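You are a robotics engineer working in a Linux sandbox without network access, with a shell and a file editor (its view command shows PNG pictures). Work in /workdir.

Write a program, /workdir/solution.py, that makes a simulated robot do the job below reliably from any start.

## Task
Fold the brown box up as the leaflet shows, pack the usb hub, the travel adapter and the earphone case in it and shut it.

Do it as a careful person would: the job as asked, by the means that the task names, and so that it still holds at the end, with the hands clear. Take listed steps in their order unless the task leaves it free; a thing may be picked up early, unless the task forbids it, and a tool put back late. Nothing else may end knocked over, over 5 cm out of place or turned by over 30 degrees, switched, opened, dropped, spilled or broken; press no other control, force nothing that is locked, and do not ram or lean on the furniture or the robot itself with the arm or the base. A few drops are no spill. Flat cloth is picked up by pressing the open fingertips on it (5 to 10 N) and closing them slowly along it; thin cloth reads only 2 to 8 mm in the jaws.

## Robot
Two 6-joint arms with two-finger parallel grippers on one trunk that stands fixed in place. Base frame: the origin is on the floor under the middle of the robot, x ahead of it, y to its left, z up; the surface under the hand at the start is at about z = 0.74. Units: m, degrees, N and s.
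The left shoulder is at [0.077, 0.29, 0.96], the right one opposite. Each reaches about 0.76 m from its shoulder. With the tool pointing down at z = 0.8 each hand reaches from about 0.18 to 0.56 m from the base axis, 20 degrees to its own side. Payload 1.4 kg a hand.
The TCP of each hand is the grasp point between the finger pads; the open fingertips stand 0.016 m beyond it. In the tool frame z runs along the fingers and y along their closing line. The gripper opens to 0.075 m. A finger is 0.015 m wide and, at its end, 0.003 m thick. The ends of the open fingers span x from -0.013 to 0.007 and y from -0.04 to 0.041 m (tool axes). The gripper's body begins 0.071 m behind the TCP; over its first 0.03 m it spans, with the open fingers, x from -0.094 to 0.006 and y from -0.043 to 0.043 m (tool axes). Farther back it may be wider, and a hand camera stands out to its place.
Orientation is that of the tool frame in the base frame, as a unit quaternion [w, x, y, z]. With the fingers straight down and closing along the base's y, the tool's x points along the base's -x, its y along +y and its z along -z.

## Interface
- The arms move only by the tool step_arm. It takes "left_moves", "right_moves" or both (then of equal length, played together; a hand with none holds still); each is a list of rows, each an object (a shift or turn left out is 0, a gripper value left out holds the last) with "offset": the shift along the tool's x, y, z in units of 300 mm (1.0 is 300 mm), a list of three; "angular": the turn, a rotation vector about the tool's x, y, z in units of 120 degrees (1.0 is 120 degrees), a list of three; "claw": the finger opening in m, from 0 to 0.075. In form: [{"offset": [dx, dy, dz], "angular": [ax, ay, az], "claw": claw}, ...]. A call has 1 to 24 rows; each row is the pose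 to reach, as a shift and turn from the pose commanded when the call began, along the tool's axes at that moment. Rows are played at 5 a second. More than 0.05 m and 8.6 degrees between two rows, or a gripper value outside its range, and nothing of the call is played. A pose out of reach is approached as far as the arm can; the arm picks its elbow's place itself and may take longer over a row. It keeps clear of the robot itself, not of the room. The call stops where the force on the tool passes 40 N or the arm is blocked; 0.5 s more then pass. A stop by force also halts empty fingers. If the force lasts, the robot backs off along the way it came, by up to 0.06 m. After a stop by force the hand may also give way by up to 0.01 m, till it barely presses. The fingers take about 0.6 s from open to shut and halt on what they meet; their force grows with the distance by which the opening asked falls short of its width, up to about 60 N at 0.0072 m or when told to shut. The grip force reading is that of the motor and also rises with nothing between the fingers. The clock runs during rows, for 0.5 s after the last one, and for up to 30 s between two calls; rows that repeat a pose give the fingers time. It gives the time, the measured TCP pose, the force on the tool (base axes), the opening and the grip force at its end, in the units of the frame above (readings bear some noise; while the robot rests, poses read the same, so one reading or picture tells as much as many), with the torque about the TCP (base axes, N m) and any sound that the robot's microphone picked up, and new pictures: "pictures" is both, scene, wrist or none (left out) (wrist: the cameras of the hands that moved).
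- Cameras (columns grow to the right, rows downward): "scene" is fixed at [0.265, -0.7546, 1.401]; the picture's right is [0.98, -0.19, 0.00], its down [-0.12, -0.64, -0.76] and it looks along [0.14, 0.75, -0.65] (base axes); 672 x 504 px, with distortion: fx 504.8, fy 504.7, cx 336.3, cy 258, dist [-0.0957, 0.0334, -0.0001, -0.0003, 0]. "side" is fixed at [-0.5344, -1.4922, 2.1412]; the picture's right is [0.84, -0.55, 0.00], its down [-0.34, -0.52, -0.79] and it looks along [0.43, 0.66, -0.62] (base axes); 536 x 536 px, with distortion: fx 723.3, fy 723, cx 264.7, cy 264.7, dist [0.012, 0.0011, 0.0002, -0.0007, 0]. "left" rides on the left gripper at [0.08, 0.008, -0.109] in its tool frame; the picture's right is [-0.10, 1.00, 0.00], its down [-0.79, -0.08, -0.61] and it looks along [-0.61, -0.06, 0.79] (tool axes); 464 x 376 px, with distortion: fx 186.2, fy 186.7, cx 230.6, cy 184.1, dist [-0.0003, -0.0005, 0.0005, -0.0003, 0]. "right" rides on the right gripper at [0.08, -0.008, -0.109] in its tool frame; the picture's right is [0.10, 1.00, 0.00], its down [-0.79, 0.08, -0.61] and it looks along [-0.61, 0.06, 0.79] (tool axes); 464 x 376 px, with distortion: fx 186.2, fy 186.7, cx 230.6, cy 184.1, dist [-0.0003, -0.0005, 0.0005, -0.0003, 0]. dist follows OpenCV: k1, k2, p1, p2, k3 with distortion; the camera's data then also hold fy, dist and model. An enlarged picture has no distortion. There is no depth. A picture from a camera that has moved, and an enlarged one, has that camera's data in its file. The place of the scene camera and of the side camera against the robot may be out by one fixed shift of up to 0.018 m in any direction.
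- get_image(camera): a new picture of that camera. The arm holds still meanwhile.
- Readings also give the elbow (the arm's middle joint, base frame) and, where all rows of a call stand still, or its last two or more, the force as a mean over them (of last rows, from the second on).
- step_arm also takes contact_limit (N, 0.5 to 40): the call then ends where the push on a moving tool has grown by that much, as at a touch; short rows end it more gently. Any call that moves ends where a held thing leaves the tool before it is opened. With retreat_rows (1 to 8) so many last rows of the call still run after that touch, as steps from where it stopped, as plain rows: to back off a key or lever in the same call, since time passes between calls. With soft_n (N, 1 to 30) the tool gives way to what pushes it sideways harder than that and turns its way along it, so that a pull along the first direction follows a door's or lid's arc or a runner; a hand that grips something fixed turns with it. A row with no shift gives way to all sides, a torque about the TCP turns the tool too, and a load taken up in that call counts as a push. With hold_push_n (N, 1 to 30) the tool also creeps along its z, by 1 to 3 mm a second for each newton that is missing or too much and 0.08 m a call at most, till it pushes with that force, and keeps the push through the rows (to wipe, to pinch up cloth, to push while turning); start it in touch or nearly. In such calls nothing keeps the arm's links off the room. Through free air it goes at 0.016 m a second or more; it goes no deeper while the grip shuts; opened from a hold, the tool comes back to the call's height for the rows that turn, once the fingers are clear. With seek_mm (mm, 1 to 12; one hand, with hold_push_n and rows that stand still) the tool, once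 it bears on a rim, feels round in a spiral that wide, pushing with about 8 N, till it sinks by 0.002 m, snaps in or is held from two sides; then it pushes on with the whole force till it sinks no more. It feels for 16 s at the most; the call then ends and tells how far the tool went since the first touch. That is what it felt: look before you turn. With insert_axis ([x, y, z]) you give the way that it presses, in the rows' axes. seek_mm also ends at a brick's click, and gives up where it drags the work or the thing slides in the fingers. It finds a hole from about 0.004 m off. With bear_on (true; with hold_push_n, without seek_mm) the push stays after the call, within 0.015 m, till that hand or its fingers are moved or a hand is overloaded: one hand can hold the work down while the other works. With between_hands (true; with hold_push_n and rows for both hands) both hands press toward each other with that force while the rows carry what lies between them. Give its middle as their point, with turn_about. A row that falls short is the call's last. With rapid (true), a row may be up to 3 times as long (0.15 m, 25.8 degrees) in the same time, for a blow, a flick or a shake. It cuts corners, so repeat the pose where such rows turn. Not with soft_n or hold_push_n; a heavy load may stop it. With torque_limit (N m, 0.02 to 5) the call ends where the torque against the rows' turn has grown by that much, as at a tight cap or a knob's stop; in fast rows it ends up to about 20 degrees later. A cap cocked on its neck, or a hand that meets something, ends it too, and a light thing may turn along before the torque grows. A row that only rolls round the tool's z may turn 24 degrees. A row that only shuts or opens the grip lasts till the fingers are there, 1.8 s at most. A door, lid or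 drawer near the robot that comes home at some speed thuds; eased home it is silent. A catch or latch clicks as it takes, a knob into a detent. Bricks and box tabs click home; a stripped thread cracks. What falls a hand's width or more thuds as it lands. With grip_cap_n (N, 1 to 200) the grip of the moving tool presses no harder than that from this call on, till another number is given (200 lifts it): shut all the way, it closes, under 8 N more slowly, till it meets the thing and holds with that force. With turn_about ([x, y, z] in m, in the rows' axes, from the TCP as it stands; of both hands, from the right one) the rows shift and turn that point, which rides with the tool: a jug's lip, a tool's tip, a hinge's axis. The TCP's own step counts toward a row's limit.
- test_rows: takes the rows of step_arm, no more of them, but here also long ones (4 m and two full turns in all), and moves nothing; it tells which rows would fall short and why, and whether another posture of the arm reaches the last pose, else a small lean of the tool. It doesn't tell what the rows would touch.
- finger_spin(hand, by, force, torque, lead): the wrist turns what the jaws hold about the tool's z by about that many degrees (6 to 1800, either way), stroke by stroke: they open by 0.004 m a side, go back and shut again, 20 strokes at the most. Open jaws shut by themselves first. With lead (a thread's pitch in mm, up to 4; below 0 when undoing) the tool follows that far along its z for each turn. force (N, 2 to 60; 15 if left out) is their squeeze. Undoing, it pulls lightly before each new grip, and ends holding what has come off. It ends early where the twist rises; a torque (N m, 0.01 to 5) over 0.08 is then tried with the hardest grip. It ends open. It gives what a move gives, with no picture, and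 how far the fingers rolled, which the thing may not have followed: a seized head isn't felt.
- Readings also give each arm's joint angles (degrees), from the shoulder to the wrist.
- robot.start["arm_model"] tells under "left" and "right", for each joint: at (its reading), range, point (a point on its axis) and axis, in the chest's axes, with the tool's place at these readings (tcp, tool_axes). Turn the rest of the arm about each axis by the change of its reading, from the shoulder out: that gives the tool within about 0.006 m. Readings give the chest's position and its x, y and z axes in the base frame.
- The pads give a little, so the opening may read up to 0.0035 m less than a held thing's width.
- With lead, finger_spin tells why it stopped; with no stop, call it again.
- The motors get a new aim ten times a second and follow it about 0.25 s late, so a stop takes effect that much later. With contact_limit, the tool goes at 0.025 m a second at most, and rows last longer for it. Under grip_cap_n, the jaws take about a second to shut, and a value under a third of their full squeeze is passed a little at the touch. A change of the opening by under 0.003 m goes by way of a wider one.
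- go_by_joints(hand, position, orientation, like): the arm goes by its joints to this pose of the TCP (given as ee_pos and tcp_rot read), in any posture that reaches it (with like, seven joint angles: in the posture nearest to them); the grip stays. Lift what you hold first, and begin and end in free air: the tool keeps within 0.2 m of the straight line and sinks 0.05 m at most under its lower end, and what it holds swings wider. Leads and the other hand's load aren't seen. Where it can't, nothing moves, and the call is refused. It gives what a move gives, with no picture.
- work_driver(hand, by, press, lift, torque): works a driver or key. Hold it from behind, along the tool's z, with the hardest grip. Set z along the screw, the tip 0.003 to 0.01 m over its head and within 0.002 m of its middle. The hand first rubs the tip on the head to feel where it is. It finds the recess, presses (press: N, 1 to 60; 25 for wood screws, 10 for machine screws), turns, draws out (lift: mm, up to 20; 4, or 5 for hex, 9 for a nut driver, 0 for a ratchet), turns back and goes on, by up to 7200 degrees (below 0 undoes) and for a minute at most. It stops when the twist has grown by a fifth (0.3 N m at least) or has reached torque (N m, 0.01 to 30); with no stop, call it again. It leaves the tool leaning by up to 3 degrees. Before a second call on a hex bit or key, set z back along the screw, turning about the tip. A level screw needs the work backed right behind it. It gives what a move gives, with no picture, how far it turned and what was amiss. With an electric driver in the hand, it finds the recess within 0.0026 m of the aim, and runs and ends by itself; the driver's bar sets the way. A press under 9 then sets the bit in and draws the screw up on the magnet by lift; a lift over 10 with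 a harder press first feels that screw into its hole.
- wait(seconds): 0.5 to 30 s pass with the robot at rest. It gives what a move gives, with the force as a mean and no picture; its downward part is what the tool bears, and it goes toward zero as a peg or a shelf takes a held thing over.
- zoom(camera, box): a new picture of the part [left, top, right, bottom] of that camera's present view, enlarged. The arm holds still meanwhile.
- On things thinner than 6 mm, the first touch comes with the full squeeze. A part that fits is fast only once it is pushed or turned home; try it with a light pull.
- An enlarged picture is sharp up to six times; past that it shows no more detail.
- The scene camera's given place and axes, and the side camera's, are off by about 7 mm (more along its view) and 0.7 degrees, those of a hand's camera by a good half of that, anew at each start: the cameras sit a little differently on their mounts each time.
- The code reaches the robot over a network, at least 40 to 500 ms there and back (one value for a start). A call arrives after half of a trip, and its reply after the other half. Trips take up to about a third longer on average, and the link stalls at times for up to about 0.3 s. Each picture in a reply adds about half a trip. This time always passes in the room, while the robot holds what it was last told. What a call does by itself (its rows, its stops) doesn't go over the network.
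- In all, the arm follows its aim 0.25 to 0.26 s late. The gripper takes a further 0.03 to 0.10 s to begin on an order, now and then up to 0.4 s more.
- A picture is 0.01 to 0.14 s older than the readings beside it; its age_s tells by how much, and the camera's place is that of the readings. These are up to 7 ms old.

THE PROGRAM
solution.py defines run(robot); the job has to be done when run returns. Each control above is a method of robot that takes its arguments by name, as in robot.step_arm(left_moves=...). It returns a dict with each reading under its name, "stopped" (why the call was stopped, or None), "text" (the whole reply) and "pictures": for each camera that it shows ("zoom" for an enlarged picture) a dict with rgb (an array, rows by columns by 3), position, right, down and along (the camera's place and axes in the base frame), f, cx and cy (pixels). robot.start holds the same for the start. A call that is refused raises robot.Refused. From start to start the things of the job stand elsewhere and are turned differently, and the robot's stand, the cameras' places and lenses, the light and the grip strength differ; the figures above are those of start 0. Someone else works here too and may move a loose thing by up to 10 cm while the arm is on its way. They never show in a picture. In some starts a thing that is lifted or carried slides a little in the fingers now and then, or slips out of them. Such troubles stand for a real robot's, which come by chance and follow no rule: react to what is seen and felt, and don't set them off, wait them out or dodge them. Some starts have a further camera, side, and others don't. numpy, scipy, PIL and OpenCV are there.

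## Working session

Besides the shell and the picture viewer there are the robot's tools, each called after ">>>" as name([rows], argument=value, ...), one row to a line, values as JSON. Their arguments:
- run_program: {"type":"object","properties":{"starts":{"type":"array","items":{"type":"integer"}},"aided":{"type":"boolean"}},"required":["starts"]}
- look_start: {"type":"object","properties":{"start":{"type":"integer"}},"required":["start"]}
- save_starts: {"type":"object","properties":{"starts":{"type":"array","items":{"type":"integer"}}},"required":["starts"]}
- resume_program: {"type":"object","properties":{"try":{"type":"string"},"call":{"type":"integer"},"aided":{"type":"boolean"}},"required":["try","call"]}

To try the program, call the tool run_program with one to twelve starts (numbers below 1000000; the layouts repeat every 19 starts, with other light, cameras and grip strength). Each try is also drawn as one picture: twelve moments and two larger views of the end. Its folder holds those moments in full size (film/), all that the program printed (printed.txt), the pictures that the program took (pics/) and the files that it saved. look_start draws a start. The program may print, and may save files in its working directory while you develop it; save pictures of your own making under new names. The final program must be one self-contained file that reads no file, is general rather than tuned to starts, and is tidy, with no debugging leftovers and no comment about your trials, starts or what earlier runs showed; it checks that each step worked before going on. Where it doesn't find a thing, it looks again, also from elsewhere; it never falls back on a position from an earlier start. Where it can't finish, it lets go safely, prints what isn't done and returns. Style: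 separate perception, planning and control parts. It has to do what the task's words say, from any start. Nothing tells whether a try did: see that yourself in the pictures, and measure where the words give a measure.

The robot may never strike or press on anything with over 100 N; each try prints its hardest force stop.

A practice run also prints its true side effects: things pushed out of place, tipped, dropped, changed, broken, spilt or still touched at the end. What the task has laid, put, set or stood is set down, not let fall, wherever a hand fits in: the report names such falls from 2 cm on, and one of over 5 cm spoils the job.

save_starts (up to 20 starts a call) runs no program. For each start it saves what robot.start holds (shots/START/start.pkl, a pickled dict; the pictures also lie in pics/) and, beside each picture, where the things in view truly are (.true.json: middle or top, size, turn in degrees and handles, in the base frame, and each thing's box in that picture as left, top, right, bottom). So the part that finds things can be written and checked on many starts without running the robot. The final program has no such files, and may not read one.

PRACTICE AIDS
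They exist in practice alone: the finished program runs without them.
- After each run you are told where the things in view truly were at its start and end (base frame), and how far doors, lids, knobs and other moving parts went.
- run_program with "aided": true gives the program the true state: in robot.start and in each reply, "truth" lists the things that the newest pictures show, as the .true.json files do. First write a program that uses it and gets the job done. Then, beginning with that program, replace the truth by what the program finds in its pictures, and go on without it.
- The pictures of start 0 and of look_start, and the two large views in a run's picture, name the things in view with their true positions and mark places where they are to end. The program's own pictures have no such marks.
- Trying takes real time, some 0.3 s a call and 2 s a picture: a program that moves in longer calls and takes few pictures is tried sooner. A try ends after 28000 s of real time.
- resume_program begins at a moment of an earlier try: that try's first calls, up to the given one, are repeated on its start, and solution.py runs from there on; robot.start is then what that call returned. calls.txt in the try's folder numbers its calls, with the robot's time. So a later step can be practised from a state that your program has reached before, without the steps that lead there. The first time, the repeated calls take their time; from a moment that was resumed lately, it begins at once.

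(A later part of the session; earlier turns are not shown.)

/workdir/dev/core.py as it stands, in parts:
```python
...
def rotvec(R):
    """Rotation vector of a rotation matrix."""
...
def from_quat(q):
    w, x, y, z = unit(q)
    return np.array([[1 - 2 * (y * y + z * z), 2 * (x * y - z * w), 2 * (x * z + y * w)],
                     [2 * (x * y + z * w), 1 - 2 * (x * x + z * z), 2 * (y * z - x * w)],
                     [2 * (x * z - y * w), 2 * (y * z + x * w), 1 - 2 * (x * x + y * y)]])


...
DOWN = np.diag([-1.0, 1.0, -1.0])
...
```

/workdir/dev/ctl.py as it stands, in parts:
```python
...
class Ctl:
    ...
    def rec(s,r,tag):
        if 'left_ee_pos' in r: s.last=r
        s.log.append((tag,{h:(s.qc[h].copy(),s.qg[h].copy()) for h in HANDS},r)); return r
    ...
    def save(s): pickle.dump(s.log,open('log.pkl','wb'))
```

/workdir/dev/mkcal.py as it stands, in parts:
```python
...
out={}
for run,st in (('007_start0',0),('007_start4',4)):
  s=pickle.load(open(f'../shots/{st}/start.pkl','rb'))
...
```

>>> run_program(starts=[0,1,2,3], aided=true)

```text
start 0: the program ran to its end; ended at 28 s after 6 calls; force stops 0; side effects: none; picture: runs/082_start0/film.png
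truly, at the start (base frame, m): brown box middle [0.357, -0.037, 0.741], turned 174.0 degrees; usb hub middle [0.577, 0.141, 0.749], turned -31.0 degrees; brown box inside top [0.357, -0.039, 0.743], turned 174.0 degrees; travel adapter middle [0.551, -0.027, 0.754], turned 99.0 degrees; earphone case middle [0.551, -0.166, 0.752], turned 84.0 degrees; brown box right front ear middle [0.262, 0.085, 0.741], turned to -0.0 degrees (shut 90.0, open 0.0); brown box back wall middle [0.346, -0.149, 0.741], turned to -0.0 degrees (shut 90.0, open 0.0); brown box inner wall middle [0.374, 0.131, 0.741], turned to -0.0 degrees (shut 90.0, open 0.0); brown box wall top middle [0.371, 0.103, 0.741], turned to -0.0 degrees (shut 90.0, open 0.0); brown box right back ear middle [0.239, -0.138, 0.741], turned to 0.0 degrees (shut 90.0, open 0.0); brown box front wall middle [0.368, 0.074, 0.741], turned to -0.0 degrees (shut 90.0, open 0.0); brown box lid middle [0.335, -0.256, 0.741], turned to 0.0 degrees (shut 90.0, open 0.0); brown box right lid wing middle [0.238, -0.249, 0.741], turned to 0.0 degrees (shut 90.0, open 0.0); brown box right side middle [0.25, -0.027, 0.741], turned to -0.0 degrees (shut 90.0, open 0.0); brown box left back ear middle [0.452, -0.159, 0.741], turned to 0.0 degrees (shut 90.0, open 0.0); brown box left lid wing middle [0.431, -0.269, 0.741], turned to 0.0 degrees (shut 90.0, open 0.0)
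truly, at the end (base frame, m): brown box middle [0.357, -0.037, 0.741], turned 174.0 degrees; usb hub middle [0.577, 0.141, 0.749], turned -31.0 degrees; brown box inside top [0.357, -0.039, 0.743], turned 174.0 degrees; travel adapter middle [0.551, -0.027, 0.754], turned 99.0 degrees; earphone case middle [0.551, -0.166, 0.752], turned 84.0 degrees; brown box back wall middle [0.346, -0.149, 0.741], turned to -0.0 degrees (shut 90.0, open 0.0); brown box right front ear middle [0.262, 0.085, 0.741], turned to -0.0 degrees (shut 90.0, open 0.0); brown box inner wall middle [0.374, 0.131, 0.741], turned to -0.0 degrees (shut 90.0, open 0.0); brown box right back ear middle [0.239, -0.138, 0.741], turned to 0.0 degrees (shut 90.0, open 0.0); brown box wall top middle [0.371, 0.103, 0.741], turned to -0.0 degrees (shut 90.0, open 0.0); brown box front wall middle [0.368, 0.074, 0.741], turned to -0.0 degrees (shut 90.0, open 0.0); brown box lid middle [0.335, -0.256, 0.741], turned to 0.0 degrees (shut 90.0, open 0.0); brown box right lid wing middle [0.238, -0.249, 0.741], turned to 0.0 degrees (shut 90.0, open 0.0); brown box right side middle [0.25, -0.027, 0.741], turned to -0.0 degrees (shut 90.0, open 0.0); brown box left back ear middle [0.452, -0.159, 0.741], turned to 0.0 degrees (shut 90.0, open 0.0); brown box left lid wing middle [0.431, -0.269, 0.741], turned to 0.0 degrees (shut 90.0, open 0.0)
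truly, parts that move: brown box right front ear turns from 90 (shut) to 0 (open) degrees: -0 at the start, -0 to -0 on the way, -0 at the end; brown box back wall turns from 90 (shut) to 0 (open) degrees: -0 at the start, -0 to -0 on the way, -0 at the end; brown box inner wall turns from 90 (shut) to 0 (open) degrees: -0 at the start, -0 to -0 on the way, -0 at the end; brown box wall top turns from 90 (shut) to 0 (open) degrees: -0 at the start, -0 to -0 on the way, -0 at the end; brown box right back ear turns from 90 (shut) to 0 (open) degrees: 0 at the start, 0 to 0 on the way, 0 at the end; brown box front wall turns from 90 (shut) to 0 (open) degrees: -0 at the start, -0 to -0 on the way, -0 at the end; brown box lid turns from 90 (shut) to 0 (open) degrees: 0 at the start, 0 to 0 on the way, 0 at the end; brown box right lid wing turns from 90 (shut) to 0 (open) degrees: 0 at the start, 0 to 0 on the way, 0 at the end
begin 8535.2 7290
waited 8549.0
moved 8553.2
image 8554.6
zoom 8555.3
step+pic 8556.7
scene 8557.8

start 1: the program ran to its end; ended at 28 s after 6 calls; force stops 0; side effects: none; picture: runs/082_start1/film.png
truly, at the start (base frame, m): brown box middle [0.357, -0.096, 0.741], turned -175.0 degrees; usb hub middle [0.551, 0.055, 0.749], turned 100.0 degrees; brown box inside top [0.357, -0.098, 0.743], turned -175.0 degrees; travel adapter middle [0.583, 0.181, 0.754], turned -69.0 degrees; earphone case middle [0.557, -0.272, 0.752], turned 179.0 degrees; brown box back wall middle [0.366, -0.208, 0.741], turned to -0.0 degrees (shut 90.0, open 0.0); brown box left back ear middle [0.473, -0.199, 0.741], turned to 0.0 degrees (shut 90.0, open 0.0); brown box right back ear middle [0.259, -0.216, 0.741], turned to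 0.0 degrees (shut 90.0, open 0.0); brown box lid middle [0.375, -0.314, 0.741], turned to 0.0 degrees (shut 90.0, open 0.0); brown box left side middle [0.464, -0.087, 0.741], turned to -0.0 degrees (shut 90.0, open 0.0); brown box right side middle [0.25, -0.105, 0.741], turned to -0.0 degrees (shut 90.0, open 0.0); brown box left lid wing middle [0.471, -0.31, 0.741], turned to 0.0 degrees (shut 90.0, open 0.0); brown box right lid wing middle [0.278, -0.326, 0.741], turned to 0.0 degrees (shut 90.0, open 0.0); door lever middle [0.089, 0.514, 1.021], turned to -0.0 degrees (shut 0.0, open 40.0); brown box front wall middle [0.348, 0.016, 0.741], turned to -0.0 degrees (shut 90.0, open 0.0); brown box lid flap middle [0.383, -0.417, 0.741], turned to 0.0 degrees (shut 90.0, open 0.0)
truly, at the end (base frame, m): brown box middle [0.357, -0.096, 0.741], turned -175.0 degrees; usb hub middle [0.551, 0.055, 0.749], turned 100.0 degrees; brown box inside top [0.357, -0.098, 0.743], turned -175.0 degrees; travel adapter middle [0.583, 0.181, 0.754], turned -69.0 degrees; earphone case middle [0.557, -0.272, 0.752], turned 179.0 degrees; brown box back wall middle [0.366, -0.208, 0.741], turned to -0.0 degrees (shut 90.0, open 0.0); brown box left back ear middle [0.473, -0.199, 0.741], turned to 0.0 degrees (shut 90.0, open 0.0); brown box right back ear middle [0.259, -0.216, 0.741], turned to 0.0 degrees (shut 90.0, open 0.0); brown box lid middle [0.375, -0.314, 0.741], turned to 0.0 degrees (shut 90.0, open 0.0); brown box left side middle [0.464, -0.087, 0.741], turned to -0.0 degrees (shut 90.0, open 0.0); brown box right side middle [0.25, -0.105, 0.741], turned to -0.0 degrees (shut 90.0, open 0.0); brown box left lid wing middle [0.471, -0.31, 0.741], turned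 to 0.0 degrees (shut 90.0, open 0.0); brown box right lid wing middle [0.278, -0.326, 0.741], turned to 0.0 degrees (shut 90.0, open 0.0); door lever middle [0.089, 0.514, 1.021], turned to -0.0 degrees (shut 0.0, open 40.0); brown box front wall middle [0.348, 0.016, 0.741], turned to -0.0 degrees (shut 90.0, open 0.0); brown box lid flap middle [0.383, -0.417, 0.741], turned to 0.0 degrees (shut 90.0, open 0.0)
truly, parts that move: brown box back wall turns from 90 (shut) to 0 (open) degrees: -0 at the start, -0 to -0 on the way, -0 at the end; brown box left back ear turns from 90 (shut) to 0 (open) degrees: 0 at the start, 0 to 0 on the way, 0 at the end; brown box right back ear turns from 90 (shut) to 0 (open) degrees: 0 at the start, 0 to 0 on the way, 0 at the end; brown box lid turns from 90 (shut) to 0 (open) degrees: 0 at the start, 0 to 0 on the way, 0 at the end; brown box left side turns from 90 (shut) to 0 (open) degrees: -0 at the start, -0 to -0 on the way, -0 at the end; brown box right side turns from 90 (shut) to 0 (open) degrees: -0 at the start, -0 to -0 on the way, -0 at the end; brown box left lid wing turns from 90 (shut) to 0 (open) degrees: 0 at the start, 0 to 0 on the way, 0 at the end; brown box right lid wing turns from 90 (shut) to 0 (open) degrees: 0 at the start, 0 to 0 on the way, 0 at the end
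begin 8534.2 7277
waited 8546.8
moved 8551.7
image 8552.9
zoom 8553.8
step+pic 8555.1
scene 8556.3

start 2: the program ran to its end; ended at 27 s after 6 calls; force stops 0; side effects: none; picture: runs/082_start2/film.png
truly, at the start (base frame, m): brown box middle [0.395, -0.042, 0.741], turned -153.0 degrees; usb hub middle [0.587, 0.229, 0.749], turned 70.0 degrees; brown box inside top [0.396, -0.044, 0.743], turned -153.0 degrees; travel adapter middle [0.602, 0.04, 0.754], turned -133.0 degrees; earphone case middle [0.603, -0.16, 0.754], turned 119.0 degrees; brown box right side middle [0.299, -0.09, 0.741], turned to 0.0 degrees (shut 90.0, open 0.0); brown box right back ear middle [0.349, -0.19, 0.741], turned to 0.0 degrees (shut 90.0, open 0.0); brown box back wall middle [0.445, -0.143, 0.741], turned to -0.0 degrees (shut 90.0, open 0.0); brown box right front ear middle [0.249, 0.01, 0.741], turned to 0.0 degrees (shut 90.0, open 0.0); brown box inner wall middle [0.319, 0.109, 0.741], turned to 0.0 degrees (shut 90.0, open 0.0); brown box wall top middle [0.332, 0.084, 0.741], turned to 0.0 degrees (shut 90.0, open 0.0); brown box front wall middle [0.345, 0.058, 0.741], turned to 0.0 degrees (shut 90.0, open 0.0); brown box right lid wing middle [0.408, -0.285, 0.742], turned to -0.0 degrees (shut 90.0, open 0.0); brown box lid middle [0.493, -0.239, 0.742], turned to 0.0 degrees (shut 90.0, open 0.0); brown box left side middle [0.491, 0.005, 0.742], turned to -0.0 degrees (shut 90.0, open 0.0); brown box left back ear middle [0.541, -0.095, 0.742], turned to 0.0 degrees (shut 90.0, open 0.0)
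truly, at the end (base frame, m): brown box middle [0.395, -0.042, 0.741], turned -153.0 degrees; usb hub middle [0.587, 0.229, 0.749], turned 70.0 degrees; brown box inside top [0.396, -0.044, 0.743], turned -153.0 degrees; travel adapter middle [0.602, 0.04, 0.754], turned -133.0 degrees; earphone case middle [0.603, -0.16, 0.754], turned 119.0 degrees; brown box right side middle [0.299, -0.09, 0.741], turned to 0.0 degrees (shut 90.0, open 0.0); brown box right back ear middle [0.349, -0.19, 0.741], turned to 0.0 degrees (shut 90.0, open 0.0); brown box back wall middle [0.445, -0.143, 0.741], turned to -0.0 degrees (shut 90.0, open 0.0); brown box right front ear middle [0.249, 0.01, 0.741], turned to 0.0 degrees (shut 90.0, open 0.0); brown box inner wall middle [0.319, 0.109, 0.741], turned to 0.0 degrees (shut 90.0, open 0.0); brown box wall top middle [0.332, 0.084, 0.741], turned to 0.0 degrees (shut 90.0, open 0.0); brown box front wall middle [0.345, 0.058, 0.741], turned to 0.0 degrees (shut 90.0, open 0.0); brown box right lid wing middle [0.408, -0.285, 0.742], turned to -0.0 degrees (shut 90.0, open 0.0); brown box lid middle [0.493, -0.239, 0.742], turned to 0.0 degrees (shut 90.0, open 0.0); brown box left side middle [0.491, 0.005, 0.742], turned to -0.0 degrees (shut 90.0, open 0.0); brown box left back ear middle [0.541, -0.095, 0.742], turned to 0.0 degrees (shut 90.0, open 0.0)
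truly, parts that move: brown box right side turns from 90 (shut) to 0 (open) degrees: 0 at the start, 0 to 0 on the way, 0 at the end; brown box right back ear turns from 90 (shut) to 0 (open) degrees: 0 at the start, 0 to 0 on the way, 0 at the end; brown box back wall turns from 90 (shut) to 0 (open) degrees: -0 at the start, -0 to -0 on the way, -0 at the end; brown box right front ear turns from 90 (shut) to 0 (open) degrees: 0 at the start, 0 to 0 on the way, 0 at the end; brown box inner wall turns from 90 (shut) to 0 (open) degrees: 0 at the start, 0 to 0 on the way, 0 at the end; brown box wall top turns from 90 (shut) to 0 (open) degrees: 0 at the start, 0 to 0 on the way, 0 at the end; brown box front wall turns from 90 (shut) to 0 (open) degrees: 0 at the start, 0 to 0 on the way, 0 at the end; brown box right lid wing turns from 90 (shut) to 0 (open) degrees: -0 at the start, -0 to -0 on the way, -0 at the end
begin 8535.3 7293
waited 8548.9
moved 8553.1
image 8554.3
zoom 8554.9
step+pic 8556.2
scene 8557.2

start 3: the program ran to its end; ended at 27 s after 6 calls; force stops 0; side effects: none; picture: runs/082_start3/film.png
truly, at the start (base frame, m): brown box middle [0.379, 0.28, 0.742], turned -178.0 degrees; usb hub middle [0.511, 0.24, 0.752], turned -107.0 degrees; brown box inside top [0.379, 0.279, 0.743], turned -178.0 degrees; travel adapter middle [0.526, 0.134, 0.756], turned -147.0 degrees; earphone case middle [0.533, 0.007, 0.752], turned -94.0 degrees; brown box right lid wing middle [0.292, 0.054, 0.741], turned to 0.0 degrees (shut 90.0, open 0.0); brown box lid flap middle [0.392, -0.041, 0.742], turned to -0.0 degrees (shut 90.0, open 0.0); brown box lid middle [0.388, 0.061, 0.742], turned to -0.0 degrees (shut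 90.0, open 0.0); brown box right back ear middle [0.277, 0.164, 0.741], turned to 0.0 degrees (shut 90.0, open 0.0); brown box right side middle [0.272, 0.276, 0.742], turned to 0.0 degrees (shut 90.0, open 0.0); brown box right front ear middle [0.268, 0.388, 0.742], turned to -0.0 degrees (shut 90.0, open 0.0); brown box back wall middle [0.384, 0.168, 0.742], turned to 0.0 degrees (shut 90.0, open 0.0); brown box front wall middle [0.375, 0.392, 0.742], turned to -0.0 degrees (shut 90.0, open 0.0); brown box left lid wing middle [0.485, 0.062, 0.742], turned to 0.0 degrees (shut 90.0, open 0.0); brown box wall top middle [0.374, 0.421, 0.742], turned to -0.0 degrees (shut 90.0, open 0.0); brown box inner wall middle [0.373, 0.45, 0.742], turned to -0.0 degrees (shut 90.0, open 0.0)
truly, at the end (base frame, m): brown box middle [0.379, 0.28, 0.742], turned -178.0 degrees; usb hub middle [0.511, 0.24, 0.752], turned -107.0 degrees; brown box inside top [0.379, 0.279, 0.743], turned -178.0 degrees; travel adapter middle [0.526, 0.134, 0.756], turned -147.0 degrees; earphone case middle [0.533, 0.007, 0.752], turned -94.0 degrees; brown box right lid wing middle [0.292, 0.054, 0.741], turned to 0.0 degrees (shut 90.0, open 0.0); brown box lid flap middle [0.392, -0.041, 0.742], turned to -0.0 degrees (shut 90.0, open 0.0); brown box lid middle [0.388, 0.061, 0.742], turned to -0.0 degrees (shut 90.0, open 0.0); brown box right back ear middle [0.277, 0.164, 0.741], turned to 0.0 degrees (shut 90.0, open 0.0); brown box right side middle [0.272, 0.276, 0.742], turned to 0.0 degrees (shut 90.0, open 0.0); brown box right front ear middle [0.268, 0.388, 0.742], turned to -0.0 degrees (shut 90.0, open 0.0); brown box back wall middle [0.384, 0.168, 0.742], turned to 0.0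 degrees (shut 90.0, open 0.0); brown box front wall middle [0.375, 0.392, 0.742], turned to -0.0 degrees (shut 90.0, open 0.0); brown box left lid wing middle [0.485, 0.062, 0.742], turned to 0.0 degrees (shut 90.0, open 0.0); brown box wall top middle [0.374, 0.421, 0.742], turned to -0.0 degrees (shut 90.0, open 0.0); brown box inner wall middle [0.373, 0.45, 0.742], turned to -0.0 degrees (shut 90.0, open 0.0)
truly, parts that move: brown box right lid wing turns from 90 (shut) to 0 (open) degrees: 0 at the start, 0 to 0 on the way, 0 at the end; brown box lid flap turns from 90 (shut) to 0 (open) degrees: -0 at the start, -0 to -0 on the way, -0 at the end; brown box lid turns from 90 (shut) to 0 (open) degrees: -0 at the start, -0 to -0 on the way, -0 at the end; brown box right back ear turns from 90 (shut) to 0 (open) degrees: 0 at the start, 0 to 0 on the way, 0 at the end; brown box right side turns from 90 (shut) to 0 (open) degrees: 0 at the start, 0 to 0 on the way, 0 at the end; brown box right front ear turns from 90 (shut) to 0 (open) degrees: -0 at the start, -0 to -0 on the way, -0 at the end; brown box back wall turns from 90 (shut) to 0 (open) degrees: 0 at the start, 0 to 0 on the way, 0 at the end; brown box front wall turns from 90 (shut) to 0 (open) degrees: -0 at the start, -0 to -0 on the way, -0 at the end
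begin 8533.2 7269
waited 8546.6
moved 8550.8
image 8552.1
zoom 8552.7
step+pic 8553.9
scene 8554.9
```

```bash
nproc; ps aux --sort=-%cpu | head -5 | cut -c1-200
```

```text
2
USER       PID %CPU %MEM    VSZ   RSS TTY      STAT START   TIME COMMAND
root         1  0.2  0.3  66500 13884 ?        S<Ll 12:24   1:08 /process_api --firecracker-init --addr 0.0.0.0:2024 --max-ws-buffer-size 32768 --block-local-connections --log-vsock-port 5002 --contro
root      6634  0.1  0.0      0     0 ?        I    20:05   0:04 [kdamond.0]
root      7072  0.0  0.0      0     0 ?        I    20:34   0:00 [kworker/1:1-events]
```

```bash
cd /workdir/dev; cat > t.py <<'EOF'
import pickle,numpy as np,cv2
from PIL import Image
def pix(p,P):
    R=np.c_[p['right'],p['down'],p['along']]
    Q=(P-p['position'])@R; z=np.maximum(Q[...,2],1e-3); x=Q[...,0]/z; y=Q[...,1]/z
    if 'dist' in p:
        k1,k2,p1,p2,k3=p['dist']; r=np.minimum(x*x+y*y,3); g=1+k1*r+k2*r*r+k3*r**3
        x,y=x*g+2*p1*x*y+p2*(r+2*x*x),y*g+p1*(r+2*y*y)+2*p2*x*y
    return np.stack([p['cx']+p['f']*x,p['cy']+p.get('fy',p['f'])*y],-1).astype(np.float32)
xs=np.arange(0.85,0.1,-0.0035); ys=np.arange(0.65,-0.7,-0.0035)
P=np.stack(np.broadcast_arrays(xs[:,None],ys[None],0.74),-1); T=[]
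for s in range(19):
    st=pickle.load(open(f'/workdir/shots/{s}/start.pkl','rb')); I=[]
    for c in ('scene','side'):
        p=st['pictures'][c]; u=pix(p,P); im=cv2.remap(p['rgb'],u[...,0],u[...,1],cv2.INTER_LINEAR).astype(float); I.append(im)
    blue=[(i[...,2]>i[...,0]).mean() for i in I]
    im=I[int(np.argmax(blue))]; im=np.clip(255*(im/np.percentile(im,98))**.8,0,255).astype(np.uint8).copy()
    f=lambda x,y:(int((0.65-y)/.0035),int((0.85-x)/.0035))
    cv2.rectangle(im,f(.527,.245),f(.264,-.29),(255,0,0),1)
    for y in (-.4,0,.4): cv2.circle(im,f(.6,y),2,(255,255,0),-1)
    cv2.putText(im,str(s),(4,16),0,.6,(255,255,0),2); T.append(im)
T.append(T[0]*0)
Image.fromarray(np.vstack([np.hstack(T[i:i+4]) for i in range(0,20,4)])).save('/workdir/pics/a.png')
EOF
python3 t.py
```

```text
(no output)
```

View /workdir/pics/a.png

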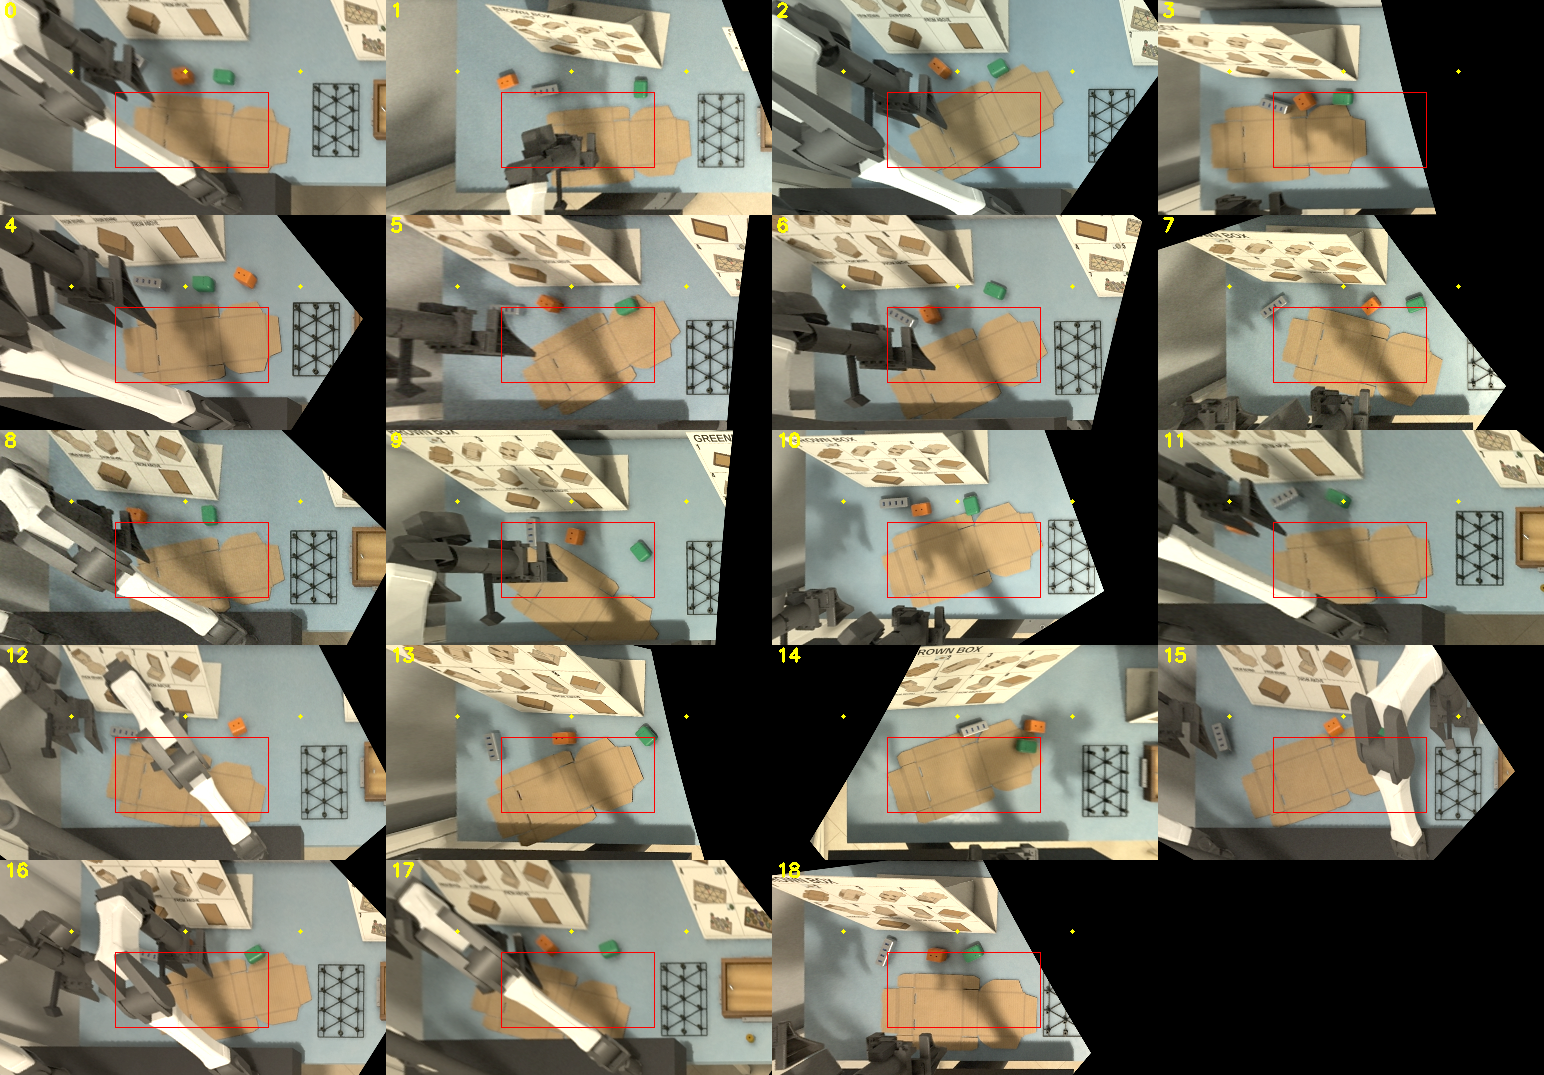

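```bash
cd /workdir/dev; cat > t.py <<'EOF'
import pickle,numpy as np,cv2
from PIL import Image
T=[]
for s in range(19):
    st=pickle.load(open(f'/workdir/shots/{s}/start.pkl','rb'))
    im=st['pictures']['left' if s%2 else 'right']['rgb']; im=cv2.resize(im,(309,250),interpolation=cv2.INTER_AREA); cv2.putText(im,str(s),(4,16),0,.6,(255,255,0),2); T.append(im)
T.append(T[0]*0)
Image.fromarray(np.vstack([np.hstack(T[i:i+5]) for i in range(0,20,5)])).save('/workdir/pics/a.png')
print({k:v for k,v in st['pictures']['left'].items() if k!='rgb'})
D=pickle.load(open('cal.pkl','rb'))
from core import *
np.set_printoptions(precision=2,suppress=True,linewidth=200)
for r,p,F,c in D['007_start0','left']: print(np.array(r['left_ee_pos']),np.degrees(rotvec(from_quat(r['left_tcp_rot'])@DOWN.T)).round(),F['ok'].sum(),F['r'].std().round(2))
EOF
python3 t.py
```

```text
{'position': array([0.249 , 0.2268, 1.0579]), 'right': array([ 0.1093,  0.9938, -0.0167]), 'down': array([ 0.7831, -0.0758,  0.6172]), 'along': array([ 0.6122, -0.0805, -0.7866]), 'f': 186.2, 'cx': 230.6, 'cy': 184.1, 'fy': 186.7, 'dist': array([-0.0003, -0.0005,  0.0005, -0.0003,  0.    ]), 'model': 'radial', 'age_s': 0.127}
[0.37 0.12 0.82] [ 28.  -9. -18.] 106 0.06
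[0.41 0.   0.86] [-27.  13.   5.] 166 0.09
[0.33 0.09 0.83] [  1. -23. -19.] 181 0.1
[0.27 0.04 0.85] [-19.  21.  68.] 161 0.09
[ 0.36 -0.03  0.88] [-1. -2. 50.] 158 0.08
[0.3  0.1  0.87] [  5. -26.  57.] 107 0.07
[0.42 0.   0.86] [-18.  26.  80.] 136 0.17
[0.42 0.1  0.87] [-20.   3. -58.] 213 0.11
[ 0.4  -0.08  0.87] [-16. -15. -35.] 188 0.11
[ 0.38 -0.05  0.84] [-27. -19. -11.] 157 0.09
[0.29 0.06 0.84] [ 13.   7. -13.] 186 0.13
[0.42 0.05 0.88] [ -9.  -6. -61.] 205 0.24
[ 0.43 -0.04  0.83] [-30.  -2.  55.] 79 0.21
[0.38 0.1  0.87] [ -7.  -7. -26.] 217 0.11
[0.39 0.02 0.82] [ 11. -16. -73.] 194 0.1
[0.36 0.09 0.84] [ 15.   9. -70.] 200 0.14
```

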